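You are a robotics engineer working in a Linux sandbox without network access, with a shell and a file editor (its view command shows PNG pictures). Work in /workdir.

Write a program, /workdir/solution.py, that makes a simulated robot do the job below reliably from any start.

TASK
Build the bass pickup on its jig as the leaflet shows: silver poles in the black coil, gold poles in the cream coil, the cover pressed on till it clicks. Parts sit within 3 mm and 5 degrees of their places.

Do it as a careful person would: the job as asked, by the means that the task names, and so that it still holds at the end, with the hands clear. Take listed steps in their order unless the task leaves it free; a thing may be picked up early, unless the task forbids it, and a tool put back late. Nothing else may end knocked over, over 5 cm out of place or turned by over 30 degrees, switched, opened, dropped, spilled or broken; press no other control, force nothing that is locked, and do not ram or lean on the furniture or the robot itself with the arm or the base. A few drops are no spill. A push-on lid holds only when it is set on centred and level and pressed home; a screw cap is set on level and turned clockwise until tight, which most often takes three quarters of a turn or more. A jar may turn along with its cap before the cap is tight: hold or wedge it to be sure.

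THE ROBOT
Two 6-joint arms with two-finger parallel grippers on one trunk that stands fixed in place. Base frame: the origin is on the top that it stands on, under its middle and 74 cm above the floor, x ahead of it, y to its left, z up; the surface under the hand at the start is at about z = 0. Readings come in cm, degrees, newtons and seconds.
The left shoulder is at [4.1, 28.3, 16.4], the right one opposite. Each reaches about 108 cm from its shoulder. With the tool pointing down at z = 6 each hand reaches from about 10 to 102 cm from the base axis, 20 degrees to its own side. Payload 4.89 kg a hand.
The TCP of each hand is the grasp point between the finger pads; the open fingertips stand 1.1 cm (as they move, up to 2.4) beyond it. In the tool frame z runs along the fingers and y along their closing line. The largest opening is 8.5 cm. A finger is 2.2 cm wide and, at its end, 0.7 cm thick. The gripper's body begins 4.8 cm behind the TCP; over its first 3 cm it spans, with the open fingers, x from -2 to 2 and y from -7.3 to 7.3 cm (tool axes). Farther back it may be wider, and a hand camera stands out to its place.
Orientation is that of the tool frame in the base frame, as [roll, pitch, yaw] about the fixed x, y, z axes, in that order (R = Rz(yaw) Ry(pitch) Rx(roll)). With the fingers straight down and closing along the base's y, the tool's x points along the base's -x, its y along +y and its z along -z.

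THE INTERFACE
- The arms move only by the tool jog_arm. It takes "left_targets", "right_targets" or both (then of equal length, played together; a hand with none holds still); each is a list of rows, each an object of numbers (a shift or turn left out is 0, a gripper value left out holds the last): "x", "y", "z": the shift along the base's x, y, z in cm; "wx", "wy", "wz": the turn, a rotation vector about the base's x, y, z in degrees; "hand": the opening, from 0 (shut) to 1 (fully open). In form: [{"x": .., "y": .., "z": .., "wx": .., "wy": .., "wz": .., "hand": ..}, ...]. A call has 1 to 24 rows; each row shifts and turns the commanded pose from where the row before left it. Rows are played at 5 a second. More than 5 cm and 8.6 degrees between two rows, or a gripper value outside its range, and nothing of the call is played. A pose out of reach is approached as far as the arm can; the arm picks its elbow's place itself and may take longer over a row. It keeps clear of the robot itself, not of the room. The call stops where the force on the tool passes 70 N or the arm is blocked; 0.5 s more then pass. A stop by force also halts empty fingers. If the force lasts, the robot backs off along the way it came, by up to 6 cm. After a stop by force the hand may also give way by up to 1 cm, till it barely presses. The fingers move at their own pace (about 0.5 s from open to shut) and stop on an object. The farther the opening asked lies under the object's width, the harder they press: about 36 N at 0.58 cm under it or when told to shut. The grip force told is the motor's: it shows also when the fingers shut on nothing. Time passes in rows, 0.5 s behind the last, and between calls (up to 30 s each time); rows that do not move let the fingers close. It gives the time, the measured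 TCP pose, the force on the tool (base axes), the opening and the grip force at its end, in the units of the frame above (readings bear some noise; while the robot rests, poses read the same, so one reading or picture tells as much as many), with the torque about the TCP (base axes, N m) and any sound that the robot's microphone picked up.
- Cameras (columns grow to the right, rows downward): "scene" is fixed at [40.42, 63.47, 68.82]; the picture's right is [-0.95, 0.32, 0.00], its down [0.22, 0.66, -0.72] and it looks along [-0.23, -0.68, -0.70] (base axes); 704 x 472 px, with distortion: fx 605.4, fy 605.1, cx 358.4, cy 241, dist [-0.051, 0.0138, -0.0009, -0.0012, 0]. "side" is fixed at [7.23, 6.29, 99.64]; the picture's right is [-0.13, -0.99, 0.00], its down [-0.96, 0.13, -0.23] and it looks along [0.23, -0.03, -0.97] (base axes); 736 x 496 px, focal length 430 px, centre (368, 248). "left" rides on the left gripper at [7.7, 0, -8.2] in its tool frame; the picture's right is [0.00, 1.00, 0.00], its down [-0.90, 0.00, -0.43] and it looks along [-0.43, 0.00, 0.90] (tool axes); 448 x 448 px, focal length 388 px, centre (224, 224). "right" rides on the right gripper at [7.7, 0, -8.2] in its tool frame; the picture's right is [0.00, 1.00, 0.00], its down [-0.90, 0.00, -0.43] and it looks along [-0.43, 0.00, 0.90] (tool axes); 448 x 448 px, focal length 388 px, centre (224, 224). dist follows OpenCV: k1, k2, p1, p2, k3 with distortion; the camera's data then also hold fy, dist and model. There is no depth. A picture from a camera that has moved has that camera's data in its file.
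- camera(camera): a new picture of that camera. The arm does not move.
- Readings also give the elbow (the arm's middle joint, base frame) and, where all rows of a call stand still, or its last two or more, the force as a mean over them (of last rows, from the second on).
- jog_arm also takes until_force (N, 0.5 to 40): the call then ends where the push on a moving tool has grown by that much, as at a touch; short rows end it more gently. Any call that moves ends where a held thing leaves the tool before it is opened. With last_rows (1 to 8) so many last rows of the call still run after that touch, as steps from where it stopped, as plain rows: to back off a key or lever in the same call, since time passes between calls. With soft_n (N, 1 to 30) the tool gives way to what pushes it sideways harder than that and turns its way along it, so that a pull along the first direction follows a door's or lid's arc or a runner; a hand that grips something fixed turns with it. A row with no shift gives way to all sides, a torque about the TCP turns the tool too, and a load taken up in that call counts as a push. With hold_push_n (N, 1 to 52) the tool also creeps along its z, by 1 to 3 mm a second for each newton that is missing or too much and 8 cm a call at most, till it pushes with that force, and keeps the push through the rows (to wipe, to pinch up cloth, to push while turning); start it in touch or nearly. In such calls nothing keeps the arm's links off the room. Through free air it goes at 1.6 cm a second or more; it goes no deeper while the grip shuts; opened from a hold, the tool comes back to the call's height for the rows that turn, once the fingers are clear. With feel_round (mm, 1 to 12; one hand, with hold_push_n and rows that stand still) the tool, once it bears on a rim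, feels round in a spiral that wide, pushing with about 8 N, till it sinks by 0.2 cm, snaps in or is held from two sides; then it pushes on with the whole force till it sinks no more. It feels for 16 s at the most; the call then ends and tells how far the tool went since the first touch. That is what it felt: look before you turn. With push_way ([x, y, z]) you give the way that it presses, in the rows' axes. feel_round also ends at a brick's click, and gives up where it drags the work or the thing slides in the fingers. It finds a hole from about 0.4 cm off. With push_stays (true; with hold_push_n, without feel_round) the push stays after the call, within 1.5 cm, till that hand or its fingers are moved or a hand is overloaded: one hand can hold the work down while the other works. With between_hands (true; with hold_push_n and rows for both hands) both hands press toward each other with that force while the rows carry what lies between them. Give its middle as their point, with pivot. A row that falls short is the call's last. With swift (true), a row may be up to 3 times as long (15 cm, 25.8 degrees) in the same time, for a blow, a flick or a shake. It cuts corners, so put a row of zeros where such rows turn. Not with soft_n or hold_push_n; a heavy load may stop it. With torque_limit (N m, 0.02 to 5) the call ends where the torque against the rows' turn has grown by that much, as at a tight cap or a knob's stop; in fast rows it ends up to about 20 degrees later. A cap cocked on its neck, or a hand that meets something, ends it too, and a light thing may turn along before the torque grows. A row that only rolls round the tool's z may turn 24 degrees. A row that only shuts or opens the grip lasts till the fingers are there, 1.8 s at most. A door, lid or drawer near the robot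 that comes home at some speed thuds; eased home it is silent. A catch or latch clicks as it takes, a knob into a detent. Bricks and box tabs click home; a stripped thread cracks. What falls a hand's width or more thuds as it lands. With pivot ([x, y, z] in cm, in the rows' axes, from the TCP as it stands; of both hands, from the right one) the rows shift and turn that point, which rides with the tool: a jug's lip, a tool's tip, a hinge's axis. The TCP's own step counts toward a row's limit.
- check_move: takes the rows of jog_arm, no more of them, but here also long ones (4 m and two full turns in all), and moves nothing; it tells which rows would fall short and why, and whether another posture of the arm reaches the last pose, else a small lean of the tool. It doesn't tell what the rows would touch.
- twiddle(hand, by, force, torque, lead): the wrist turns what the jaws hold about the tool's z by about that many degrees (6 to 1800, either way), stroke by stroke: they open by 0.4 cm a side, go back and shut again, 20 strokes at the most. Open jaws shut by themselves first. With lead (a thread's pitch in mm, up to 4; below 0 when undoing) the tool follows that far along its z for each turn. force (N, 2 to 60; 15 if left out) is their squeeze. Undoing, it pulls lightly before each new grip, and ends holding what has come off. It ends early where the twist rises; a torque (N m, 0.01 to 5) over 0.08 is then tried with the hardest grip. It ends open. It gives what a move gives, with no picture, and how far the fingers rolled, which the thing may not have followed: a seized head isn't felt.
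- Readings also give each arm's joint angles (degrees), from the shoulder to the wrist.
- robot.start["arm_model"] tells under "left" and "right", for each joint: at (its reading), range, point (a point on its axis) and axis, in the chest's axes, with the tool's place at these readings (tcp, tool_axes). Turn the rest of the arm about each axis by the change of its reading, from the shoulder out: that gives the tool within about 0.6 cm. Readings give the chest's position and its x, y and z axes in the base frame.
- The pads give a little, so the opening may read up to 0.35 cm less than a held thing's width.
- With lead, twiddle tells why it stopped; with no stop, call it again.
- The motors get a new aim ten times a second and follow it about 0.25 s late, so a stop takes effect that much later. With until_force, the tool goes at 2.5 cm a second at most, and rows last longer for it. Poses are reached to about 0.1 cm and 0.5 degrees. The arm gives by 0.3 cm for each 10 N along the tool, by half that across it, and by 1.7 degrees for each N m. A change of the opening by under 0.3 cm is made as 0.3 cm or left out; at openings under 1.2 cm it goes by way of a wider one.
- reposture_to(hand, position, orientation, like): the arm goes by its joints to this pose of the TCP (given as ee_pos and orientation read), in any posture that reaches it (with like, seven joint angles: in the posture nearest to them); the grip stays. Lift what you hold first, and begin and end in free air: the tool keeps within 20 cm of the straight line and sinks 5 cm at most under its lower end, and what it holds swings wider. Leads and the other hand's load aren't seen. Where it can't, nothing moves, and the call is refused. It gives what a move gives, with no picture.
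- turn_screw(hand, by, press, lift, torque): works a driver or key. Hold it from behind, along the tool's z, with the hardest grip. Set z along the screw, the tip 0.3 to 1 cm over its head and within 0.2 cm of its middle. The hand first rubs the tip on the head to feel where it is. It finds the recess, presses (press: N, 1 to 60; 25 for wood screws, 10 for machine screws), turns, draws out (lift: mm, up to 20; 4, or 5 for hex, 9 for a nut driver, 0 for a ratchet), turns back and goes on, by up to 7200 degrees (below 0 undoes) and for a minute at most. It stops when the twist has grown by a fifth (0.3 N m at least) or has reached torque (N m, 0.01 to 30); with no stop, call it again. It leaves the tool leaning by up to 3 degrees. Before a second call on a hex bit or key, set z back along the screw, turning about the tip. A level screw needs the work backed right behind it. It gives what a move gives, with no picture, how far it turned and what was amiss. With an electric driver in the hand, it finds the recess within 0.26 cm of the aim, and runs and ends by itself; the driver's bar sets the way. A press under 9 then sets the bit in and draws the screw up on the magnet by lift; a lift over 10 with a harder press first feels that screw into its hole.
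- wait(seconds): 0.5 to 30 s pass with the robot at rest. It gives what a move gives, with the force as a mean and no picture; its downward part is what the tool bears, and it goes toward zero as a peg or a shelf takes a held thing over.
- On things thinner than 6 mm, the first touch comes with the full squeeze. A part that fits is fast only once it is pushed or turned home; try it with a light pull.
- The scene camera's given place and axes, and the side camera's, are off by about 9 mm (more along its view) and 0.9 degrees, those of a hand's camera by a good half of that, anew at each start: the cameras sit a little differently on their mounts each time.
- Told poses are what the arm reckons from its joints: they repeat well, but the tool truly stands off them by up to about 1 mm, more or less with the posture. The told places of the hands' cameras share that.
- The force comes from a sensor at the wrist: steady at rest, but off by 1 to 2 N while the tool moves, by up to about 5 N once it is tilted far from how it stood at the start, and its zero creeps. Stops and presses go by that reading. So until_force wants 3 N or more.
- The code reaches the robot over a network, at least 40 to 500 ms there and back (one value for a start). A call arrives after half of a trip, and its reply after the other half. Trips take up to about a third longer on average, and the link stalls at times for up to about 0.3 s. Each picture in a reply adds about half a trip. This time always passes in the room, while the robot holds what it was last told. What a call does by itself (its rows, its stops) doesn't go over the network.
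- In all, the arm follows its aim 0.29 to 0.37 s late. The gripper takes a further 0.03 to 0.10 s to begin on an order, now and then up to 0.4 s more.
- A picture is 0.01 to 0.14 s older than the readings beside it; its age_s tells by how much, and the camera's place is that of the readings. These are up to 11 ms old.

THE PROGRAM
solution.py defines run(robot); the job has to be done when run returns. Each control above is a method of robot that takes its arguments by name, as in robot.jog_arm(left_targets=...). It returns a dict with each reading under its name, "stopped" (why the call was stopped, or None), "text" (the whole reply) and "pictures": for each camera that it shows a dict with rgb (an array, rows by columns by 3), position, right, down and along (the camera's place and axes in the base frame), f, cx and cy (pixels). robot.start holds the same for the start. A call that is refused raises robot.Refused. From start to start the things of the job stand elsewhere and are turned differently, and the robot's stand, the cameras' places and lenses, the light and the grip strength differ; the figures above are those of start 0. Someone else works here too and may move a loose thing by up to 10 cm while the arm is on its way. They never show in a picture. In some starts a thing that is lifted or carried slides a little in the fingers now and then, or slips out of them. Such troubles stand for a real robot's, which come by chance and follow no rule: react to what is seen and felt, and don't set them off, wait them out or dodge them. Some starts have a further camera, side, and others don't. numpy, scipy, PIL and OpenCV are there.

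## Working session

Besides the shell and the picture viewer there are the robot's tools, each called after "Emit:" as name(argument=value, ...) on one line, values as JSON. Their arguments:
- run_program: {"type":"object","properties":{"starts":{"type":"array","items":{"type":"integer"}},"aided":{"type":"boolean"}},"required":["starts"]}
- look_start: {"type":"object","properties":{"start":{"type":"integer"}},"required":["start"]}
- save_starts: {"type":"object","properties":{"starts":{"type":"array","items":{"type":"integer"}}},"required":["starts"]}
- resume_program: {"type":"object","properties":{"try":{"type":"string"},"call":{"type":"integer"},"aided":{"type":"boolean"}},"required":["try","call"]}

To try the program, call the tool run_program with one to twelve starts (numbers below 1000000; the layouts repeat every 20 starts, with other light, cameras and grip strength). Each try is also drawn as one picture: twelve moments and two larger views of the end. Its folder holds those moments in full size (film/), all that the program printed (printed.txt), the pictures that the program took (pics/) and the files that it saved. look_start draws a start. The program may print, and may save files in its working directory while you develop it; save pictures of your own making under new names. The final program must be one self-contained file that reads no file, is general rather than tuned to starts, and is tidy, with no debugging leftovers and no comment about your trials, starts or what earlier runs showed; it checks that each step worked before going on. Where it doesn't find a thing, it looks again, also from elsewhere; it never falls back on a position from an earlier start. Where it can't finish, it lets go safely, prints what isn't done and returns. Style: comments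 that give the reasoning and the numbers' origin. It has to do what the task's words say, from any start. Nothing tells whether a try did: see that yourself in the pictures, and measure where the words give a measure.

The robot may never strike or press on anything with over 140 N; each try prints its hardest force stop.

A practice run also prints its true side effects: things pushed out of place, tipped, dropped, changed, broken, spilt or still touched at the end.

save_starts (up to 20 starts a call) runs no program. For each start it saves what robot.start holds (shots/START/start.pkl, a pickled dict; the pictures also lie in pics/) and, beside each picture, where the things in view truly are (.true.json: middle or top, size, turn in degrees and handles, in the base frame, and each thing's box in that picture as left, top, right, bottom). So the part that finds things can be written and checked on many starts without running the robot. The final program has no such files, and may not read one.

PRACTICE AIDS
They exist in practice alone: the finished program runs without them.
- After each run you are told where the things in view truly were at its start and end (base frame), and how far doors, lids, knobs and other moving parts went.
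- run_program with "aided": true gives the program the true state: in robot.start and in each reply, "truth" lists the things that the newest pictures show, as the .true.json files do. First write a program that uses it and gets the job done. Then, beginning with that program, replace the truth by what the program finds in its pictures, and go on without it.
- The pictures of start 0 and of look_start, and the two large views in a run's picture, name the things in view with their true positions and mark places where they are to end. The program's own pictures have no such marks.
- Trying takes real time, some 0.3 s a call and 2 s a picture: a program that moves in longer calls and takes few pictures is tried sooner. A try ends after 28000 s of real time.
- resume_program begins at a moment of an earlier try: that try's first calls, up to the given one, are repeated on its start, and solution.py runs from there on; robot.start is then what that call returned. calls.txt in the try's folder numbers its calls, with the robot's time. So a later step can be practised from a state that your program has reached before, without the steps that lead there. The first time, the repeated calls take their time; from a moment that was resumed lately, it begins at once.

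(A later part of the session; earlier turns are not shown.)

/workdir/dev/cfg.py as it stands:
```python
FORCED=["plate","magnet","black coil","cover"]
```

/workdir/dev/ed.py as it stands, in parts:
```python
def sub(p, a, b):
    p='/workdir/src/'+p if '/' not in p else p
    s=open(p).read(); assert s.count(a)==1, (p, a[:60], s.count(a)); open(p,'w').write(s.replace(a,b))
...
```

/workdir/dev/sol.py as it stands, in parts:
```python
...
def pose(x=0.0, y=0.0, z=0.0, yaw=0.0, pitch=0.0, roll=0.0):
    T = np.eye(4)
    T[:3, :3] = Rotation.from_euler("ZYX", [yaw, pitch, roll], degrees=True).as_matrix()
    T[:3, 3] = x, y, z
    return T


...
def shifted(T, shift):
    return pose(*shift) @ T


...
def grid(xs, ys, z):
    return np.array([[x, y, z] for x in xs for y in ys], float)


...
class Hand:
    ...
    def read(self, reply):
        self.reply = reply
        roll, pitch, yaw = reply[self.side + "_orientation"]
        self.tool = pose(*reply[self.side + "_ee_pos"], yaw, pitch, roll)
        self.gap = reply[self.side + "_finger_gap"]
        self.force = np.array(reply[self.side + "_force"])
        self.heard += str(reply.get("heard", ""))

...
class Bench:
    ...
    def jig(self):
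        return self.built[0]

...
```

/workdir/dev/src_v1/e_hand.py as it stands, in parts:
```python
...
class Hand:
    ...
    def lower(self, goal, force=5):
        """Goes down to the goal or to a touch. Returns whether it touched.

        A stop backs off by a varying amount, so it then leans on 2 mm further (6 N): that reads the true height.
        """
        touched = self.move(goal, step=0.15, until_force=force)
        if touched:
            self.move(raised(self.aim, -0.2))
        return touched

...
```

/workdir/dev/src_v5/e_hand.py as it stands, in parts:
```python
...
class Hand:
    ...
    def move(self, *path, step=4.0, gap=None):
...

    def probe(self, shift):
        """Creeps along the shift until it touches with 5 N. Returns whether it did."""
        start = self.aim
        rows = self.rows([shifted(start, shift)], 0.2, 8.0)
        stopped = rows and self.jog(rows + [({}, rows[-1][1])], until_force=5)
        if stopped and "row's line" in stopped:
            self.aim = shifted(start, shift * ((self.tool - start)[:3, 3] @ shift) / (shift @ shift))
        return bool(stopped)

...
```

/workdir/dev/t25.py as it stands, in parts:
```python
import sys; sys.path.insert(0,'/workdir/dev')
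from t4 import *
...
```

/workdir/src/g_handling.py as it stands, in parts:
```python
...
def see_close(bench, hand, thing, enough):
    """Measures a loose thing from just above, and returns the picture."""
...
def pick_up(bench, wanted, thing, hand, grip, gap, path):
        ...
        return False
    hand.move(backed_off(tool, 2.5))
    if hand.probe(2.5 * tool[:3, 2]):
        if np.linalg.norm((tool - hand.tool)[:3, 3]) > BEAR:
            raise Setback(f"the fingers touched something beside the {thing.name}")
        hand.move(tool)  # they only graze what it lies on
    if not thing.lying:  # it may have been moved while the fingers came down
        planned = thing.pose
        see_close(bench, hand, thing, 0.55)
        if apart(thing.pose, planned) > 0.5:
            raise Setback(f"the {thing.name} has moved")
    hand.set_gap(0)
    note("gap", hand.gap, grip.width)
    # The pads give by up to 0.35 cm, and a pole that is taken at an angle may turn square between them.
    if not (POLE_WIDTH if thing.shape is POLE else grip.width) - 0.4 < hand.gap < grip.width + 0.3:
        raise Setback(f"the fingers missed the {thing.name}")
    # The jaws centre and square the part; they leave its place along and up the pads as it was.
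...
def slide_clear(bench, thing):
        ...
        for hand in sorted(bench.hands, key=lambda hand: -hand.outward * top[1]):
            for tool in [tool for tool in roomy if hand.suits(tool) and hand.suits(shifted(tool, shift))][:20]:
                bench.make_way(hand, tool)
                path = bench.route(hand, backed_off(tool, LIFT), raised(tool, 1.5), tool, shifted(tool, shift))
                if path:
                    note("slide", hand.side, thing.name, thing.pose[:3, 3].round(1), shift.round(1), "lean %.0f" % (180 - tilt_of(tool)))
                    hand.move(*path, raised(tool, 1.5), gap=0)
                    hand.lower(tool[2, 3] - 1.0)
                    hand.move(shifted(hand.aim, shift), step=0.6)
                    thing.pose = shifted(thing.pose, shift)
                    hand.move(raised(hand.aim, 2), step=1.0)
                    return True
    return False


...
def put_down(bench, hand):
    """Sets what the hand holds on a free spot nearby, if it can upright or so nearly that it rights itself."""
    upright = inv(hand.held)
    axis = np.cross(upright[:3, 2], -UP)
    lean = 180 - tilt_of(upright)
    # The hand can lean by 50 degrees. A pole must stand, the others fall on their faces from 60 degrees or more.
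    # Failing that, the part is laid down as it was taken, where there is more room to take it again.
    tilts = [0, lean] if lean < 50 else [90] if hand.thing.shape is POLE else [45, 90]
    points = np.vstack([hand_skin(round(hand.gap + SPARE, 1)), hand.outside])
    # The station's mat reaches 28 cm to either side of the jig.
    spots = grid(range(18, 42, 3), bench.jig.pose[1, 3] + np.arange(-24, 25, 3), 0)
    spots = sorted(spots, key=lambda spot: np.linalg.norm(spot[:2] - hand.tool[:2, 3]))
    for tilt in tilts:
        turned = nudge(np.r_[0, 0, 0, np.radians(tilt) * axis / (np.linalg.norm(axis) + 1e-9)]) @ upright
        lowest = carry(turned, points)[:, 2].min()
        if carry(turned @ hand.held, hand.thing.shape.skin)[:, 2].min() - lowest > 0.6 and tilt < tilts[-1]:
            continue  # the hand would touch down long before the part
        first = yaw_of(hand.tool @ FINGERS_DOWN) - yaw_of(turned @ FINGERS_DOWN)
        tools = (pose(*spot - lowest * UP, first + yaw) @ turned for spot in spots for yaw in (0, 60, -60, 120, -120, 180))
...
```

```bash
cd /workdir; for s in 126 127 3 8; do echo == $s; grep -A4 " slide " runs/023_start$s/notes.txt | grep -v "^--\|=====" | cut -c1-170 | grep "slide\|close\|SETB\|stock"; done; grep -B8 -A4 "passed its limit" runs/023_start8/moves.txt | cut -c1-260; grep -B6 -A6 "left the tool" runs/023_start127/moves.txt | cut -c1-260
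```

```text
== 126
#19 slide left plate [37.1 20.9  1.3] [ 2.3 -8.7  0. ] lean 0
#22 stock [('plate', [39.2, 12.6, 1.0], 21, 0.92), ('cream coil', [34.2, 7.6, 0.0], 0, 0.98), ('magnet', [41.8, 21.4, 1.0], 0, 0.96)]
#23 close plate plate 0.98 [-0.00 -0.01 -0.03 | 0.1 -0.2 0.1] [1.07 0.84 0.27]
#30 slide left magnet [41.8 21.4  1. ] [-0. -9.  0.] lean 0
#33 stock [('cream coil', [34.2, 7.6, 0.0], 0, 0.99), ('magnet', [41.7, 16.7, 0.0], 0, 0.9)]
#34 close magnet magnet 1.0 [0.05 0.02 -0.00 | -0.0 -0.0 0.1] [0.48 0.49 0.54]
#35 close magnet magnet 0.9 [0.01 0.00 -0.00 | -0.0 -0.0 0.1] [0.33 0.34 0.37]
#38 slide left black coil [20.5 18.9  0. ] [-2.9 -0.8  0. ] lean 0
#41 stock [('black coil', [17.6, 18.1, 0.0], 0, 0.96), ('silver pole', [15.6, 7.6, 0.0], 0, 0.92)]
#42 close black coil black coil 0.95 [-0.04 -0.00 0.00 | -0.0 -0.0 0.0] [0.17 0.17 0.17]
#43 close black coil black coil 0.94 [-0.04 0.01 0.00 | -0.0 -0.0 0.0] [0.12 0.12 0.13]
#97 slide right cover [ 38.4 -10.5   0. ] [-4.5  7.8  0. ] lean 0
#100 stock [('cover', [34.1, -2.8, 0.0], 0, 0.97)]
#101 close cover cover 0.88 [0.01 0.01 0.00 | -0.0 -0.0 -0.1] [1.46 0.28 0.33]
#102 close cover cover 0.51 [0.03 0.02 0.00 | 0.0 -0.0 0.4] [1.39 0.22 0.25]
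== 127
#19 slide left plate [10.2  7.2  0. ] [-0. -3.  0.] lean 20
#22 stock [('plate', [10.2, 4.4, 0.1], 2, 0.98), ('gold pole', [8.2, 16.0, 0.0], 0, 0.89)]
#23 close plate plate 0.99 [-0.01 0.01 -0.03 | 0.9 0.1 -0.0] [1.11 0.87 0.32]
#30 slide left magnet [24.6 26.7  1. ] [ 5.2 -3.   0. ] lean 20
#33 stock [('black coil', [35.7, 23.3, 0.0], 0, 0.94), ('magnet', [26.7, 25.3, 0.0], 0, 0.96), ('silver pole', [24.6, 18.2, 0.0], 0, 0.8), ('gold pole', [28.9, 17.2, 0.0]
#34 close magnet magnet 1.0 [0.02 0.01 0.00 | -0.0 -0.0 -0.3] [0.5  0.49 0.52]
#35 close magnet magnet 0.92 [0.03 -0.00 0.00 | 0.0 0.0 -0.0] [0.43 0.42 0.46]
#46 slide left black coil [35.7 23.3  0. ] [-3.  0.  0.] lean 0
#49 stock [('black coil', [32.7, 23.3, 0.0], 0, 0.97), ('silver pole', [24.6, 18.2, 0.0], 0, 0.74), ('gold pole', [28.9, 17.2, 0.0], 0, 0.87), ('gold pole', [33.3, 14.5, 
#50 close black coil black coil 0.95 [0.01 0.03 -0.00 | 0.0 0.0 0.1] [0.31 0.3  0.31]
#51 close black coil black coil 0.97 [0.03 -0.02 -0.00 | -0.0 -0.0 -0.1] [0.39 0.37 0.38]
#91 slide right cover [ 31.3 -10.3   0. ] [-2.3  8.7  0. ] lean 0
#94 stock [('cover', [29.0, -1.7, 0.0], 0, 0.96)]
#95 close cover cover 0.86 [0.02 0.02 0.00 | 0.0 -0.0 -0.0] [1.32 0.27 0.28]
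#96 close cover cover 0.59 [0.05 -0.01 0.00 | 0.0 -0.0 0.1] [1.3  0.23 0.23]
== 3
#19 slide left plate [38.  15.2  1.3] [ 1.6 -5.8  0. ] lean 0
#22 stock [('plate', [39.2, 10.7, 1.1], 10, 0.98), ('black coil', [40.3, -1.1, 0.0], 0, 0.95), ('silver pole', [36.7, 13.8, 0.0], 0, 0.64)]
#23 close plate plate 1.0 [0.00 0.01 0.01 | 0.2 0.1 0.1] [0.87 0.65 0.2 ]
#30 slide left magnet [35.9 11.6  1. ] [-0. -9.  0.] lean 0
#33 stock [('black coil', [40.3, -1.1, 0.0], 0, 0.92), ('magnet', [36.0, 7.7, 0.6], 12, 0.93)]
#34 close magnet magnet 0.99 [-0.05 0.01 0.01 | 0.0 -0.0 0.1] [0.42 0.44 0.49]
#38 slide right black coil [40.3 -1.1  0. ] [-1.5  2.6  0. ] lean 0
#41 stock [('black coil', [38.9, 1.5, 0.0], 0, 0.99), ('gold pole', [43.9, -9.7, 0.0], 0, 0.93)]
#42 close black coil black coil 0.99 [-0.00 0.02 0.00 | 0.0 -0.0 -0.1] [0.28 0.28 0.31]
#43 close black coil black coil 0.92 [0.08 -0.01 0.00 | 0.0 -0.0 0.0] [0.3  0.3  0.32]
#84 slide right cover [ 13.4 -19.8   0. ] [4.5 7.8 0. ] lean 20
#87 stock [('cover', [17.8, -12.1, 0.0], 0, 0.99)]
#88 close cover cover 0.92 [0.04 -0.01 0.00 | 0.0 -0.0 0.0] [1.16 0.39 0.45]
#89 close cover cover 0.68 [0.01 0.01 0.00 | -0.0 -0.0 -0.1] [0.97 0.16 0.18]
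== 8
#19 slide left plate [43.4 24.1  0.1] [2.9 0.8 0. ] lean 0
#19 SETBACK the left arm stopped: stopped in row 4 (left hand): the force on the tool passed its limit at 70 N (the readings are from after the stop); the commanded pose 
#22 stock [('plate', [52.1, 28.7, 0.1], 0, 0.98), ('magnet', [39.8, 15.6, 1.0], 0, 0.95)]
#30 slide left magnet [39.8 15.6  1. ] [-7.8 -4.5  0. ] lean 0
#33 stock [('magnet', [35.9, 13.5, 0.0], 0, 0.98), ('silver pole', [35.7, 6.9, 0.0], 0, 0.77), ('silver pole', [38.8, 2.6, 0.0], 0, 0.7), ('gold pole', [21.2, 5.9, 0.0], 
#34 close magnet magnet 0.98 [-0.01 0.03 0.00 | 0.0 -0.0 0.1] [0.37 0.38 0.41]
#35 close magnet magnet 0.94 [0.00 0.01 -0.00 | 0.0 -0.0 0.4] [0.28 0.28 0.3 ]
#38 slide left black coil [13.3  0.9  0. ] [5.8 1.6 0. ] lean 0
#41 stock [('gold pole', [21.2, 5.9, 0.0], 0, 0.89), ('gold pole', [20.4, -4.3, 0.0], 0, 0.93), ('black coil', [19.1, 2.3, -0.0], 1, 0.82)]
#42 close black coil black coil 0.87 [-0.01 -0.00 0.03 | 0.2 -0.2 -0.1] [0.13 0.14 0.14]
#91 slide right cover [ 25.8 -33.4   0. ] [-2.1  2.1  0. ] lean 20
#94 stock [('cover', [23.8, -31.3, 0.0], 0, 0.98)]
#95 close cover cover 0.97 [0.01 0.00 0.00 | 0.0 0.0 0.2] [1.11 0.18 0.21]
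#96 close cover cover 0.76 [0.00 0.03 0.00 | 0.0 0.0 -0.1] [0.9  0.13 0.16]
#15 t93.2 r 17 {} at [29.82 -5.11 11.06] yaw 90 tw 58/-57 off [ 0.03 -0.    0.04] [-0.1 -0.   0.1] gap 8.51 F [-0.8  0.7 -0.6] None []
#16 t96.5 r 7 {} at [29.77  1.39 10.95] yaw 90 tw 37/-34 off [-0.02  0.02  0.02] [-0.1 -0.3  0. ] gap 8.51 F [1.4 0.3 1. ] None []
#17 t101.7 r 16 {} at [30.46 -2.04 11.53] yaw 175 tw 133/-133 off [-0.02  0.02  0.01] [ 0.3 -0.  -0. ] gap 8.51 F [ 0.1  0.5 -0.4] None []
#18 t107.7 r 9 {} at [ 10.23 -15.77  21.14] yaw 170 tw 115/-115 off [ 0.06 -0.03 -0.01] [ 0.   0.1 -0. ] gap 8.51 F [ 0.1  0.4 -0.3] None []
#19 t145.8 r 26 {} at [ 48.05 -43.05  33.99] yaw -20 tw -0/0 off [ 0.06 -0.03 -0.01] [ 0.1 -0.2 -0.2] gap 8.51 F [-0.1  0.2 -0.6] None []
#19 t149.7 l 12 {} at [43.39 24.13  4.27] yaw -0 tw 7/6 off [-0.   -0.02  0.01] [-0.1 -0.1 -0.1] gap 0.0 F [-0.5  0.7 -0.9] None []
#19 t153.0 l 14 {'until_force': 5} at [43.41 24.13  2.39] yaw -0 tw 7/6 off [ 0.02 -0.02  0.63] [-0.1 -0.1 -0.1] gap 0.0 F [-0.9  0.5  0.4] stopped in row 12 (left hand): the force on the tool changed by as much as was asked; the commanded pose now lies on the
#19 t154.4 l 2 {} at [43.41 24.13  2.39] yaw -0 tw 7/6 off [ 0.02 -0.02  0.3 ] [-0.1 -0.  -0.1] gap 0.0 F [-2.9  1.1  8.4] None []
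#19 t156.0 l 6 {} at [44.5  24.44  2.37] yaw -0 tw 6/6 off [-1.79 -0.49  0.28] [-0.1 -0.  -0.1] gap 0.0 F [0.1 0.2 0.8] stopped in row 4 (left hand): the force on the tool passed its limit at 70 N (the readings are from after the stop); the commanded pose is n
#19 t157.4 l 1 {} at [44.48 24.43  2.41] yaw -0 tw 6/6 off [-0.02 -0.01  0.04] [-0.  -0.1 -0. ] gap 0.59 F [-0.2 -0.3  1.3] None []
#19 t159.6 l 6 {} at [44.45 24.43  6.89] yaw -0 tw 6/6 off [-0.05 -0.02  0.02] [-0.  -0.1 -0. ] gap 0.59 F [ 0.3 -0.1 -1.6] None []
#19 t161.2 l 1 {} at [44.46 24.43  6.87] yaw -0 tw 6/6 off [-0.04 -0.02  0.  ] [-0.  -0.1 -0. ] gap 8.51 F [ 0.3 -0.3 -1.2] None []
#19 t165.4 l 14 {} at [43.13 22.96 19.6 ] yaw 80 tw 81/81 off [-0.05 -0.04  0.03] [-0.  -0.  -0.2] gap 8.51 F [ 0.4  1.  -1.3] None []
#86 t689.5 l 15 {'until_force': 5} at [21.08  8.84  8.26] yaw -90 tw -46/-46 off [ 0.04 -0.03  1.78] [-0.4 -0.2 -0.3] gap 0.92 F [-0.3  0.2  0. ] stopped in row 7 (left hand): the force on the tool changed by as much as was asked; the commanded pose now lies o
#86 t690.7 l 2 {} at [21.06  8.84  7.92] yaw -90 tw -46/-46 off [ 0.02 -0.03 -0.04] [-0.4 -0.2 -0.3] gap 0.92 F [-0.5 -0.9  0.2] None []
#86 t693.0 l 9 {'until_force': 5} at [21.07  8.85  6.94] yaw -90 tw -46/-46 off [ 0.03 -0.02  0.46] [-0.4 -0.2 -0.3] gap 0.92 F [-0.5 -0.2  0.7] stopped in row 8 (left hand): the force on the tool changed by as much as was asked; the commanded pose now lies on
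#86 t694.2 l 2 {} at [21.08  8.83  6.92] yaw -90 tw -46/-46 off [ 0.04 -0.04  0.28] [-0.1 -0.2 -0.2] gap 0.92 F [-1.4  0.2  5.9] None []
#86 t695.4 l 2 {} at [21.07  8.84  6.93] yaw -90 tw -46/-46 off [ 0.03 -0.03 -0.04] [-0.3 -0.2 -0.2] gap 0.92 F [-0.8  0.2  0.4] None []
#86 t697.2 l 1 {} at [21.07  8.84  6.93] yaw -90 tw -46/-46 off [ 0.03 -0.03 -0.04] [-0.2 -0.2 -0.2] gap 1.56 F [-0.5  0.   0.2] None []
#86 t697.9 l 6 {} at [21.07  8.83  7.14] yaw -90 tw -46/-46 off [ 0.02 -0.04 -4.33] [-0.3 -0.2 -0.2] gap 1.09 F [ 0.5  0.2 -0.2] stopped in row 1 (left hand): the held thing left the tool; the commanded pose is now the measured one []
#86 t698.9 l 1 {} at [21.07  8.84  7.12] yaw -90 tw -46/-46 off [ 0.    0.01 -0.02] [ 0.1 -0.   0. ] gap 1.48 F [ 0.6  0.1 -0.2] None []
#86 t700.8 l 6 {} at [21.02  8.85 11.65] yaw -90 tw -46/-46 off [-0.04  0.    0.01] [ 0.1 -0.   0. ] gap 1.48 F [ 0.2 -0.4 -0.3] None []
#86 t702.4 l 1 {} at [21.02  8.85 11.64] yaw -90 tw -46/-46 off [-0.04  0.    0.  ] [ 0.1  0.1 -0. ] gap 8.52 F [ 0.5 -0.4 -0.4] None []
#87 t708.0 l 10 {} at [33.22 14.5   9.92] yaw -30 tw -5/-5 off [-0.04  0.02  0.01] [ 0.3 -0.2  0.1] gap 2.19 F [ 0.2 -0.2 -0.2] None []
#88 t709.7 l 2 {} at [33.2  14.47  6.4 ] yaw -30 tw -5/-5 off [-0.01 -0.03 -0.01] [-0.2  0.1 -0. ] gap 2.19 F [ 0.5 -0.3  0.1] None []
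#88 t713.3 l 14 {'until_force': 5} at [33.19 14.49  3.95] yaw -30 tw -5/-5 off [-0.02 -0.01  0.04] [-0.2  0.1 -0. ] gap 2.19 F [ 0.1 -0.2 -0.1] None []
```

```bash
cd /workdir && sed -n '/===== magnet/,/===== black/p' runs/023_start127/notes.txt | cut -c1-200; python3 - <<'E'
import glob,re,collections
v=collections.defaultdict(list)
for f in glob.glob('/workdir/runs/01[6-9]*/notes.txt')+glob.glob('/workdir/runs/023*/notes.txt'):
    L=open(f).read().split('\n')
    for a,b in zip(L,L[1:]):
        if re.match(r'#\d+ close ',a) and re.match(r'#\d+ close ',b):
            m=re.match(r'#\d+ close (\w+)(?: (coil|pole))? .*? ([01]\.\d+) \[',b)
            v[m.group(2) or m.group(1)].append(float(m.group(3)))
for k in v: print(k, len(v[k]), sorted(v[k])[:12])
E
```

```text
#30 ===== magnet
#30 slide left magnet [24.6 26.7  1. ] [ 5.2 -3.   0. ] lean 20
#33 stock [('black coil', [35.7, 23.3, 0.0], 0, 0.94), ('magnet', [26.7, 25.3, 0.0], 0, 0.96), ('silver pole', [24.6, 18.2, 0.0], 0, 0.8), ('gold pole', [28.9, 17.2, 0.0], 0, 0.93), ('gold pole', [33.
#33 plan left magnet [26.7 25.3  0. ] tilt 0 cost 0.60 lean 0 1.2 bench 1.2
#34 close magnet magnet 1.0 [0.02 0.01 0.00 | -0.0 -0.0 -0.3] [0.5  0.49 0.52]
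#35 close magnet magnet 0.92 [0.03 -0.00 0.00 | 0.0 0.0 -0.0] [0.43 0.42 0.46]
#35 gap 1.21 1.2
#35 put down magnet 0 0.0 [30.  31.6  2.5]
#37 askew magnet 1.0 [27.1 32.   0. ] 0
#37 stock [('black coil', [35.7, 23.3, 0.0], 0, 0.99), ('magnet', [27.1, 32.0, 0.0], 0, 1.0)]
#37 plan left magnet [27.1 32.   0. ] tilt 0 cost -0.48 lean 10 1.2 seat 1.2
#38 close magnet magnet 1.0 [0.05 0.01 0.02 | -0.1 -0.3 0.2] [0.35 0.34 0.36]
#39 close magnet None 0.0 [-0.05 -0.01 -0.01 | -0.1 0.3 -0.2] [0.14 0.22 0.13]
#39 SETBACK the magnet isn't where it was
#41 askew magnet 0.95 [26.6 41.5  0. ] 1
#41 stock [('black coil', [35.7, 23.3, 0.0], 0, 0.98), ('magnet', [26.6, 41.5, 0.0], 1, 0.95)]
#41 plan left magnet [26.6 41.5  0. ] tilt 1 cost -0.52 lean 10 1.2 seat 1.2
#42 close magnet magnet 1.0 [0.01 -0.01 0.01 | -0.1 -0.2 0.0] [0.44 0.43 0.46]
#43 close magnet magnet 0.91 [0.02 0.01 -0.01 | -0.0 0.2 0.0] [0.35 0.35 0.38]
#43 gap 1.21 1.2
#44 held 0.89 [0.00 0.04 0.00 | 0.0 0.0 0.2]
#44 jig 0.95 [-0.00 -0.03 0.02 | 0.0 -0.0 0.0]
#44 base 0.9 [-0.01 0.00 0.00 | -0.0 0.0 0.0]
#44 error [0.02 -0.01 0.89 | -0.3 0.0 0.3]
#44 set 0.01 let go 0.0 [-2.2  1.8  8.9]
#45 jig 0.93 [0.00 0.04 0.02 | 0.0 0.0 -0.0]
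#45 base 0.91 [0.01 -0.03 -0.00 | -0.0 -0.0 -0.2]
#46 seated? magnet magnet 0.98 [0.07 0.03 0.08] [-0.03 -0.06 -0.02 | -4.1 -0.3 0.1]
#46 ===== black coil
plate 44 [0.1, 0.91, 0.92, 0.92, 0.93, 0.93, 0.93, 0.93, 0.93, 0.93, 0.94, 0.94]
magnet 49 [0.0, 0.42, 0.83, 0.84, 0.85, 0.85, 0.86, 0.87, 0.87, 0.87, 0.87, 0.87]
coil 79 [0.0, 0.06, 0.1, 0.14, 0.7, 0.76, 0.78, 0.8, 0.8, 0.8, 0.82, 0.84]
pole 310 [0.62, 0.72, 0.79, 0.82, 0.82, 0.83, 0.83, 0.83, 0.83, 0.84, 0.87, 0.87]
cover 37 [0.51, 0.58, 0.59, 0.63, 0.68, 0.69, 0.71, 0.73, 0.75, 0.76, 0.78, 0.78]
```

```bash
cd /workdir && cat > /tmp/e.py <<'E'
import sys; sys.path.insert(0,'/workdir/dev')
from ed import sub
sub('g_handling.py','see_close(bench, hand, thing, 0.55)','see_close(bench, hand, thing, 0.45)')
sub('g_handling.py','''    # The station's mat reaches 28 cm to either side of the jig.
    spots = grid(range(18, 42, 3), bench.jig.pose[1, 3] + np.arange(-24, 25, 3), 0)''','''    # The station's mat reaches 28 cm to either side of the jig, and the parts are up to 13 cm long.
    spots = grid(range(18, 42, 3), bench.jig.pose[1, 3] + np.arange(-21, 22, 3), 0)''')
sub('g_handling.py','''                    hand.move(shifted(hand.aim, shift), step=0.6)
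''','''                    hand.probe(shift, force=12)  # twice what the friction can come to
''')
sub('e_hand.py','''    def probe(self, shift):
        """Creeps along the shift until it touches with 5 N. Returns whether it did."""''','''    def probe(self, shift, force=5):
        """Creeps along the shift until it touches with this force. Returns whether it did."""''')
sub('e_hand.py','until_force=5)','until_force=force)')
E
python3 /tmp/e.py; echo 'DROPS={"plate":0.6,"magnet":0.6,"coil":0.4,"cover":0.7}; MOST_DROPS=4; SEED=1; NEAREST=0; FETCH=()' > dev/cfg.py; bash dev/build.sh dev/debug.py dev/cfg.py dev/drops.py
```

```text
(no output)
```

Emit:
run_program(starts=[1,2,4,6,9,11,13,14])

```text
start 1: the program ran to its end; ended at 1122 s after 700 calls; force stops 0; side effects: none; picture: runs/024_start1/film.png
truly, at the start (base frame, cm): base plate middle [20.4, 25.6, 0.8], turned -88.0 degrees; bar magnet middle [19.6, 15.2, 1.3], turned -126.0 degrees; black coil middle [44.7, 22.0, 0.7], turned -110.0 degrees; silver pole piece middle [19.7, 9.1, 1.1], turned -145.0 degrees; silver pole piece middle [29.9, 10.6, 1.1], turned 167.0 degrees; silver pole piece middle [21.7, -5.9, 1.1], turned 32.0 degrees; silver pole piece middle [37.1, -1.0, 1.1], turned -46.0 degrees; cream coil middle [43.9, -9.7, 0.7], turned -146.0 degrees; gold pole piece middle [36.1, -8.4, 1.1], turned 45.0 degrees; gold pole piece middle [20.7, -25.2, 1.1], turned -122.0 degrees; gold pole piece middle [42.1, -3.1, 1.1], turned -5.0 degrees; gold pole piece middle [39.3, 9.3, 1.1], turned -104.0 degrees; bass cover middle [13.2, -7.2, 1.1], turned -33.0 degrees; leaflet middle [61.1, 0.5, 13.3], turned -90.0 degrees; switch tip middle [39.3, 36.5, 1.6], turned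 -90.0 degrees; knurled nut middle [35.3, 36.5, 1.8], turned -90.0 degrees
truly, at the end (base frame, cm): base plate middle [29.8, -2.0, 3.2], turned -90.0 degrees; bar magnet middle [24.3, 10.4, 0.6], turned -171.0 degrees; black coil middle [44.7, 22.0, 0.7], turned -110.0 degrees; silver pole piece middle [19.2, 7.7, 0.5], turned 159.0 degrees; silver pole piece middle [29.9, 10.6, 1.1], turned 167.0 degrees; silver pole piece middle [37.1, -1.0, 1.1], turned -46.0 degrees; cream coil middle [43.9, -9.7, 0.7], turned -146.0 degrees; gold pole piece middle [36.1, -8.4, 1.1], turned 45.0 degrees; gold pole piece middle [20.7, -25.2, 1.1], turned -122.0 degrees; gold pole piece middle [42.1, -3.1, 1.1], turned -5.0 degrees; gold pole piece middle [39.3, 9.3, 1.1], turned -104.0 degrees; bass cover middle [13.2, -7.2, 1.1], turned -33.0 degrees; control knob middle [47.8, 45.3, 1.0], turned -90.0 degrees; switch tip middle [39.3, 36.5, 1.6], turned -90.0 degrees; knurled nut middle [35.3, 36.5, 1.8], turned -90.0 degrees; knurled nut middle [31.3, 36.5, 1.8], turned -90.0 degrees
Setback: the magnet was dropped on purpose.
Stopped: the magnet couldn't be put in place. Not done: magnet, black coil, cream coil, silver pole, gold pole, cover.
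pictures 122 cpu 152

start 2: the program ran to its end; ended at 690 s after 474 calls; force stops 0; side effects: none; picture: runs/024_start2/film.png
truly, at the start (base frame, cm): base plate middle [9.9, 14.6, 0.8], turned 35.0 degrees; bar magnet middle [27.1, 21.0, 1.3], turned -93.0 degrees; black coil middle [31.5, -1.6, 0.7], turned 88.0 degrees; silver pole piece middle [36.1, -9.5, 1.1], turned 130.0 degrees; silver pole piece middle [35.2, -12.5, 1.1], turned -156.0 degrees; silver pole piece middle [32.5, -17.3, 1.1], turned 120.0 degrees; silver pole piece middle [32.3, -21.4, 1.1], turned 67.0 degrees; cream coil middle [12.1, 6.6, 0.7], turned 110.0 degrees; gold pole piece middle [31.5, 8.9, 1.1], turned -49.0 degrees; gold pole piece middle [44.5, 10.6, 1.1], turned -79.0 degrees; gold pole piece middle [30.6, -12.9, 1.1], turned -9.0 degrees; gold pole piece middle [15.1, -3.1, 1.1], turned -9.0 degrees; bass cover middle [38.1, 9.5, 1.1], turned 84.0 degrees; leaflet middle [58.1, 5.5, 13.3], turned -90.0 degrees; pole rack middle [23.3, -14.5, 0.7], turned -90.0 degrees; knurled nut middle [30.3, 41.5, 1.8], turned -90.0 degrees
truly, at the end (base frame, cm): base plate middle [24.8, 3.0, 3.2], turned -90.0 degrees; bar magnet middle [24.8, 2.9, 2.9], turned -90.0 degrees; black coil middle [23.5, 2.9, 3.9], turned 90.0 degrees; silver pole piece middle [23.5, 5.8, 3.7], turned -169.0 degrees; silver pole piece middle [23.5, 3.9, 3.7], turned -108.0 degrees; silver pole piece middle [23.5, 2.0, 3.7], turned -164.0 degrees; silver pole piece middle [23.5, 0.1, 3.7], turned 139.0 degrees; cream coil middle [25.9, 3.0, 3.9], turned 90.0 degrees; gold pole piece middle [25.9, 5.9, 3.7], turned -128.0 degrees; gold pole piece middle [26.0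, 2.0, 3.7], turned -134.0 degrees; gold pole piece middle [26.0, 0.1, 3.7], turned 48.0 degrees; gold pole piece middle [26.0, 3.9, 3.7], turned 19.0 degrees; bass cover middle [24.8, 3.0, 3.7], turned 90.0 degrees; control knob middle [42.8, 50.3, 1.0], turned -90.0 degrees; control knob middle [42.8, 55.9, 1.0], turned -90.0 degrees; pickup cover middle [34.3, 50.3, 0.9], turned -86.0 degrees
Setback: the plate was dropped on purpose.
Setback: the plate was dropped on purpose.
Setback: the magnet was dropped on purpose.
Setback: the black coil was dropped on purpose.
Setback: the black coil isn't where it was.
The pickup is built and its cover has clicked.
pictures 101 cpu 87

start 4: the program ran to its end; ended at 817 s after 628 calls; force stops 0; side effects: none; picture: runs/024_start4/film.png
truly, at the start (base frame, cm): base plate middle [21.6, 12.4, 2.2], turned -95.0 degrees; bar magnet middle [24.3, 18.7, 1.3], turned -55.0 degrees; black coil middle [36.7, 13.9, 0.7], turned -96.0 degrees; silver pole piece middle [14.0, -3.1, 1.1], turned -94.0 degrees; silver pole piece middle [34.7, -31.6, 1.1], turned 91.0 degrees; silver pole piece middle [38.4, -21.8, 1.1], turned 95.0 degrees; silver pole piece middle [11.4, -12.2, 1.1], turned 146.0 degrees; cream coil middle [17.3, 6.5, 0.7], turned -145.0 degrees; gold pole piece middle [35.8, -25.5, 1.1], turned 65.0 degrees; gold pole piece middle [16.8, 0.8, 1.1], turned -158.0 degrees; gold pole piece middle [16.0, -33.3, 1.1], turned 61.0 degrees; gold pole piece middle [15.2, -10.8, 1.1], turned 16.0 degrees; bass cover middle [40.9, -12.9, 1.1], turned -98.0 degrees; leaflet middle [60.7, -1.7, 13.3], turned -87.0 degrees; switch tip middle [39.3, 36.5, 1.6], turned -90.0 degrees; knurled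 nut middle [35.3, 36.5, 1.8], turned -90.0 degrees
truly, at the end (base frame, cm): base plate middle [29.8, -2.0, 3.2], turned -90.0 degrees; bar magnet middle [29.8, -2.1, 2.9], turned -91.0 degrees; black coil middle [28.6, -2.0, 3.9], turned -90.0 degrees; silver pole piece middle [28.6, -1.1, 3.7], turned -48.0 degrees; silver pole piece middle [28.6, 0.8, 3.7], turned -178.0 degrees; silver pole piece middle [28.6, -4.9, 3.7], turned 168.0 degrees; silver pole piece middle [28.6, -3.0, 3.7], turned 173.0 degrees; cream coil middle [31.0, -2.1, 3.9], turned -90.0 degrees; gold pole piece middle [30.9, -4.9, 3.7], turned 158.0 degrees; gold pole piece middle [31.0, 0.8, 3.7], turned 169.0 degrees; gold pole piece middle [31.0, -3.0, 3.7], turned 151.0 degrees; gold pole piece middle [31.0, -1.1, 3.7], turned 60.0 degrees; bass cover middle [29.8, -2.0, 3.7], turned -90.0 degrees; switch tip middle [39.3, 36.5, 1.6], turned -90.0 degrees; knurled nut middle [35.3, 36.5, 1.8], turned -90.0 degrees; knurled nut middle [31.3, 36.5, 1.8], turned -90.0 degrees
Setback: the black coil was dropped on purpose.
Setback: the fingers missed the black coil.
Setback: the fingers missed the black coil.
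Setback: the cover was dropped on purpose.
The pickup is built and its cover has clicked.
pictures 103 cpu 113

start 6: the program ran to its end; ended at 835 s after 539 calls; force stops 0; side effects: none; picture: runs/024_start6/film.png
truly, at the start (base frame, cm): base plate middle [37.2, 20.9, 2.0], turned -56.0 degrees; bar magnet middle [41.9, 21.4, 1.3], turned -69.0 degrees; black coil middle [20.5, 18.9, 0.7], turned 21.0 degrees; silver pole piece middle [15.7, 7.5, 1.1], turned 111.0 degrees; silver pole piece middle [23.8, -25.0, 1.1], turned 34.0 degrees; silver pole piece middle [12.2, -1.2, 1.1], turned -65.0 degrees; silver pole piece middle [42.1, -0.9, 1.1], turned -178.0 degrees; cream coil middle [34.2, 7.5, 0.7], turned -57.0 degrees; gold pole piece middle [15.3, -12.9, 1.1], turned 5.0 degrees; gold pole piece middle [9.5, -7.3, 1.1], turned -67.0 degrees; gold pole piece middle [30.5, -23.1, 1.1], turned 98.0 degrees; gold pole piece middle [31.6, -19.2, 1.1], turned 82.0 degrees; bass cover middle [38.5, -10.5, 1.1], turned -100.0 degrees; leaflet middle [57.8, 10.6, 13.3], turned -91.0 degrees; magnet rest middle [41.9, 21.4, 0.5], turned -69.0 degrees; plate rest middle [34.4, 18.6, 0.7], turned -69.0 degrees
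truly, at the end (base frame, cm): base plate middle [24.8, 8.0, 3.2], turned -90.0 degrees; bar magnet middle [24.9, 8.0, 2.9], turned -91.0 degrees; black coil middle [23.7, 8.0, 3.9], turned -90.0 degrees; silver pole piece middle [23.7, 10.8, 3.7], turned 67.0 degrees; silver pole piece middle [23.6, 7.0, 3.7], turned 107.0 degrees; silver pole piece middle [23.6, 8.9, 3.7], turned -10.0 degrees; silver pole piece middle [23.6, 5.1, 3.7], turned -118.0 degrees; cream coil middle [26.1, 7.9, 3.9], turned -90.0 degrees; gold pole piece middle [26.0, 8.9, 3.7], turned 47.0 degrees; gold pole piece middle [26.1, 5.1, 3.7], turned -52.0 degrees; gold pole piece middle [26.1, 7.0, 3.7], turned 164.0 degrees; gold pole piece middle [26.0, 10.8, 3.7], turned 159.0 degrees; bass cover middle [24.8, 8.0, 3.7], turned -90.0 degrees; peg board middle [28.3, 46.5, 1.0], turned -90.0 degrees; magnet rest middle [41.9, 21.4, 0.5], turned -69.0 degrees; thumb nut middle [20.6, -69.0, 15.8], turned -90.0 degrees
Setback: the plate was dropped on purpose.
Setback: the cover was dropped on purpose.
Setback: the cover was dropped on purpose.
Setback: the cover was dropped on purpose.
The pickup is built and its cover has clicked.
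pictures 112 cpu 133

start 9: the program ran to its end; ended at 908 s after 518 calls; force stops 0; side effects: none; picture: runs/024_start9/film.png
truly, at the start (base frame, cm): base plate middle [35.6, 21.6, 1.5], turned -91.0 degrees; bar magnet middle [31.9, 13.9, 1.3], turned -94.0 degrees; black coil middle [40.3, 8.9, 0.7], turned 70.0 degrees; silver pole piece middle [37.5, -20.7, 1.1], turned -137.0 degrees; silver pole piece middle [25.1, 4.9, 1.1], turned 0.0 degrees; silver pole piece middle [31.9, -33.8, 1.1], turned 64.0 degrees; silver pole piece middle [35.1, -28.4, 1.1], turned 159.0 degrees; cream coil middle [44.0, -10.7, 0.7], turned 156.0 degrees; gold pole piece middle [16.0, -28.0, 1.1], turned 110.0 degrees; gold pole piece middle [19.6, -9.5, 1.1], turned -139.0 degrees; gold pole piece middle [44.8, -24.5, 1.1], turned 89.0 degrees; gold pole piece middle [21.8, 4.2, 1.1], turned -117.0 degrees; bass cover middle [13.1, -5.1, 1.1], turned 69.0 degrees; leaflet middle [62.8, -1.4, 13.3], turned -88.0 degrees; magnet rest middle [31.9, 13.9, 0.5], turned -94.0 degrees; plate rest middle [26.8, 14.5, 0.7], turned -90.0 degrees
truly, at the end (base frame, cm): base plate middle [29.8, -2.0, 3.2], turned -90.0 degrees; bar magnet middle [29.8, -2.1, 2.9], turned -90.0 degrees; black coil middle [28.6, -2.0, 3.9], turned 90.0 degrees; silver pole piece middle [28.6, -4.9, 3.7], turned -63.0 degrees; silver pole piece middle [28.5, 0.8, 3.7], turned -74.0 degrees; silver pole piece middle [28.6, -3.0, 3.7], turned 166.0 degrees; silver pole piece middle [28.6, -1.1, 3.7], turned -108.0 degrees; cream coil middle [31.0, -2.0, 3.9], turned -90.0 degrees; gold pole piece middle [31.0, -3.0, 3.7], turned 174.0 degrees; gold pole piece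 middle [31.0, -4.9, 3.7], turned 177.0 degrees; gold pole piece middle [31.0, -1.1, 3.7], turned -163.0 degrees; bass cover middle [29.8, -2.0, 3.7], turned 90.0 degrees; control knob middle [47.8, 45.3, 1.0], turned -90.0 degrees; control knob middle [47.8, 50.9, 1.0], turned -90.0 degrees; pickup cover middle [39.3, 45.3, 0.9], turned -86.0 degrees; pickup cover middle [39.3, 50.9, 0.9], turned -89.0 degrees
Setback: the plate was dropped on purpose.
Setback: the plate was dropped on purpose.
Setback: the plate was dropped on purpose.
Setback: the plate was dropped on purpose.
The pickup is built and its cover has clicked.
pictures 107 cpu 95

start 11: the program ran to its end; ended at 1255 s after 658 calls; force stops 0; side effects: none; picture: runs/024_start11/film.png
truly, at the start (base frame, cm): base plate middle [28.9, 21.4, 0.8], turned -44.0 degrees; bar magnet middle [32.1, 13.5, 1.3], turned -90.0 degrees; black coil middle [43.1, 25.4, 0.7], turned -56.0 degrees; silver pole piece middle [18.8, -17.1, 1.1], turned 87.0 degrees; silver pole piece middle [38.6, -1.5, 1.1], turned -64.0 degrees; silver pole piece middle [41.3, -5.3, 1.1], turned -12.0 degrees; silver pole piece middle [42.9, -2.4, 1.1], turned 17.0 degrees; cream coil middle [42.0, -13.1, 0.7], turned 171.0 degrees; gold pole piece middle [10.0, 8.4, 1.1], turned -168.0 degrees; gold pole piece middle [42.9, -19.5, 1.1], turned -2.0 degrees; gold pole piece middle [27.9, -31.0, 1.1], turned 84.0 degrees; gold pole piece middle [22.2, -21.4, 1.1], turned 82.0 degrees; bass cover middle [15.7, -7.7, 1.1], turned 159.0 degrees; leaflet middle [61.4, -9.3, 13.3], turned -95.0 degrees; magnet rest middle [32.1, 13.5, 0.5], turned -90.0 degrees; switch tip middle [39.3, 36.5, 1.6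], turned -90.0 degrees
truly, at the end (base frame, cm): base plate middle [29.8, -2.0, 3.2], turned -90.0 degrees; bar magnet middle [29.8, -2.0, 2.9], turned 90.0 degrees; black coil middle [28.5, -2.0, 3.9], turned -90.0 degrees; silver pole piece middle [28.5, -4.8, 3.7], turned 144.0 degrees; silver pole piece middle [28.5, 0.9, 3.7], turned -6.0 degrees; silver pole piece middle [28.5, -1.0, 3.7], turned 47.0 degrees; silver pole piece middle [28.5, -2.9, 3.7], turned 76.0 degrees; cream coil middle [30.9, -2.0, 3.9], turned -90.0 degrees; gold pole piece middle [30.9, -1.0, 3.7], turned 163.0 degrees; gold pole piece middle [30.9, -4.8, 3.7], turned 74.0 degrees; gold pole piece middle [30.9, -2.9, 3.7], turned 169.0 degrees; gold pole piece middle [30.9, 0.9, 3.7], turned 79.0 degrees; bass cover middle [29.8, -2.0, 3.7], turned 90.0 degrees; control knob middle [47.8, 45.3, 1.0], turned -90.0 degrees; pickup cover middle [39.3, 45.3, 0.9], turned -86.0 degrees; switch tip middle [39.3, 36.5, 1.6], turned -90.0 degrees
Setback: the magnet was dropped on purpose.
Setback: the magnet was dropped on purpose.
Setback: the magnet was dropped on purpose.
Setback: the fingers touched something beside the magnet.
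Setback: the magnet was dropped on purpose.
Setback: the magnet isn't where it was.
Setback: the silver pole isn't where it was.
Setback: the silver pole isn't where it was.
Setback: the silver pole isn't where it was.
Setback: the gold pole slipped out.
The pickup is built and its cover has clicked.
pictures 135 cpu 148

start 13: the program ran to its end; ended at 433 s after 231 calls; force stops 0; side effects: none; picture: runs/024_start13/film.png
truly, at the start (base frame, cm): base plate middle [42.4, 8.3, 2.1], turned -115.0 degrees; bar magnet middle [33.3, 17.1, 1.3], turned -76.0 degrees; black coil middle [38.5, 28.9, 0.7], turned 85.0 degrees; silver pole piece middle [33.5, -8.1, 1.1], turned 167.0 degrees; silver pole piece middle [42.0, -15.0, 1.1], turned -86.0 degrees; silver pole piece middle [48.2, -16.1, 1.1], turned 89.0 degrees; silver pole piece middle [39.9, -2.4, 1.1], turned 132.0 degrees; cream coil middle [40.9, 5.2, 0.7], turned -99.0 degrees; gold pole piece middle [19.9, 1.3, 1.1], turned 138.0 degrees; gold pole piece middle [20.4, -9.8, 1.1], turned -27.0 degrees; gold pole piece middle [22.7, 15.6, 1.1], turned 57.0 degrees; gold pole piece middle [43.3, -5.7, 1.1], turned -48.0 degrees; bass cover middle [36.3, -16.2, 1.1], turned -87.0 degrees; leaflet middle [61.5, -5.8, 13.3], turned -93.0 degrees; switch tip middle [39.3, 41.5, 1.6], turned -90.0 degrees; magnet rest middle [33.3, 17.1, 0.5], turned -76.0 degrees
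truly, at the end (base frame, cm): base plate middle [37.3, 7.1, 0.8], turned -94.0 degrees; bar magnet middle [33.3, 17.1, 1.3], turned -76.0 degrees; black coil middle [38.5, 28.9, 0.7], turned 85.0 degrees; silver pole piece middle [33.5, -8.1, 1.1], turned 167.0 degrees; silver pole piece middle [42.0, -15.0, 1.1], turned -86.0 degrees; silver pole piece middle [48.2, -16.1, 1.1], turned 89.0 degrees; silver pole piece middle [39.9, -2.4, 1.1], turned 132.0 degrees; cream coil middle [41.2, 5.2, 0.7], turned -94.0 degrees; gold pole piece middle [19.9, 1.3, 1.1], turned 138.0 degrees; gold pole piece middle [20.4, -9.8, 1.1], turned -27.0 degrees; gold pole piece middle [22.7, 15.6, 1.1], turned 57.0 degrees; gold pole piece middle [43.3, -5.7, 1.1], turned -48.0 degrees; bass cover middle [36.3, -16.2, 1.1], turned -87.0 degrees; switch tip middle [39.3, 41.5, 1.6], turned -90.0 degrees; control knob middle [47.8, 50.3, 1.0], turned -90.0 degrees; knurled nut middle [35.3, 41.5, 1.8], turned -90.0 degrees
Setback: the plate was dropped on purpose.
Setback: the fingers missed the plate.
Stopped: no plate was found that can be taken. Not done: plate, magnet, black coil, cream coil, silver pole, gold pole, cover.
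pictures 56 cpu 140

start 14: the program ran to its end; ended at 585 s after 409 calls; force stops 0; side effects: none; picture: runs/024_start14/film.png
truly, at the start (base frame, cm): base plate middle [33.8, 11.8, 2.2], turned -48.0 degrees; bar magnet middle [34.8, 14.5, 1.3], turned -90.0 degrees; black coil middle [36.2, 21.7, 0.7], turned -9.0 degrees; silver pole piece middle [16.9, -1.0, 1.1], turned -48.0 degrees; silver pole piece middle [10.3, -8.3, 1.1], turned -149.0 degrees; silver pole piece middle [16.4, -5.0, 1.1], turned -59.0 degrees; silver pole piece middle [22.6, -8.2, 1.1], turned 72.0 degrees; cream coil middle [38.4, 5.7, 0.7], turned 176.0 degrees; gold pole piece middle [40.3, 1.3, 1.1], turned -22.0 degrees; gold pole piece middle [23.5, -0.3, 1.1], turned -108.0 degrees; gold pole piece middle [21.3, 7.8, 1.1], turned -56.0 degrees; gold pole piece middle [38.8, -13.9, 1.1], turned -143.0 degrees; bass cover middle [42.2, -6.8, 1.1], turned -28.0 degrees; leaflet middle [61.0, -5.0, 13.3], turned -90.0 degrees; magnet rest middle [34.8, 14.5, 0.5], turned -90.0 degrees; switch tip middle [39.3, 36.5, 1.6], turned -90.0 degrees
truly, at the end (base frame, cm): base plate middle [29.8, -2.0, 3.2], turned -90.0 degrees; bar magnet middle [29.8, -2.1, 2.9], turned -91.0 degrees; black coil middle [28.6, -2.1, 3.9], turned -90.0 degrees; silver pole piece middle [28.6, -1.1, 3.7], turned -20.0 degrees; silver pole piece middle [28.6, 0.8, 3.7], turned -120.0 degrees; silver pole piece middle [28.6, -3.0, 3.7], turned -29.0 degrees; silver pole piece middle [28.6, -4.9, 3.7], turned 112.0 degrees; cream coil middle [31.0, -2.1, 3.9], turned 90.0 degrees; gold pole piece middle [31.0, 0.8, 3.7], turned -77.0 degrees; gold pole piece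 middle [31.0, -4.9, 3.7], turned -39.0 degrees; gold pole piece middle [31.0, -1.1, 3.7], turned -103.0 degrees; gold pole piece middle [31.0, -3.0, 3.7], turned -76.0 degrees; bass cover middle [29.8, -2.0, 3.7], turned 90.0 degrees; switch tip middle [39.3, 36.5, 1.6], turned -90.0 degrees; peg board middle [33.3, 36.5, 1.0], turned -90.0 degrees
Setback: the cover was dropped on purpose.
The pickup is built and its cover has clicked.
pictures 85 cpu 72
```

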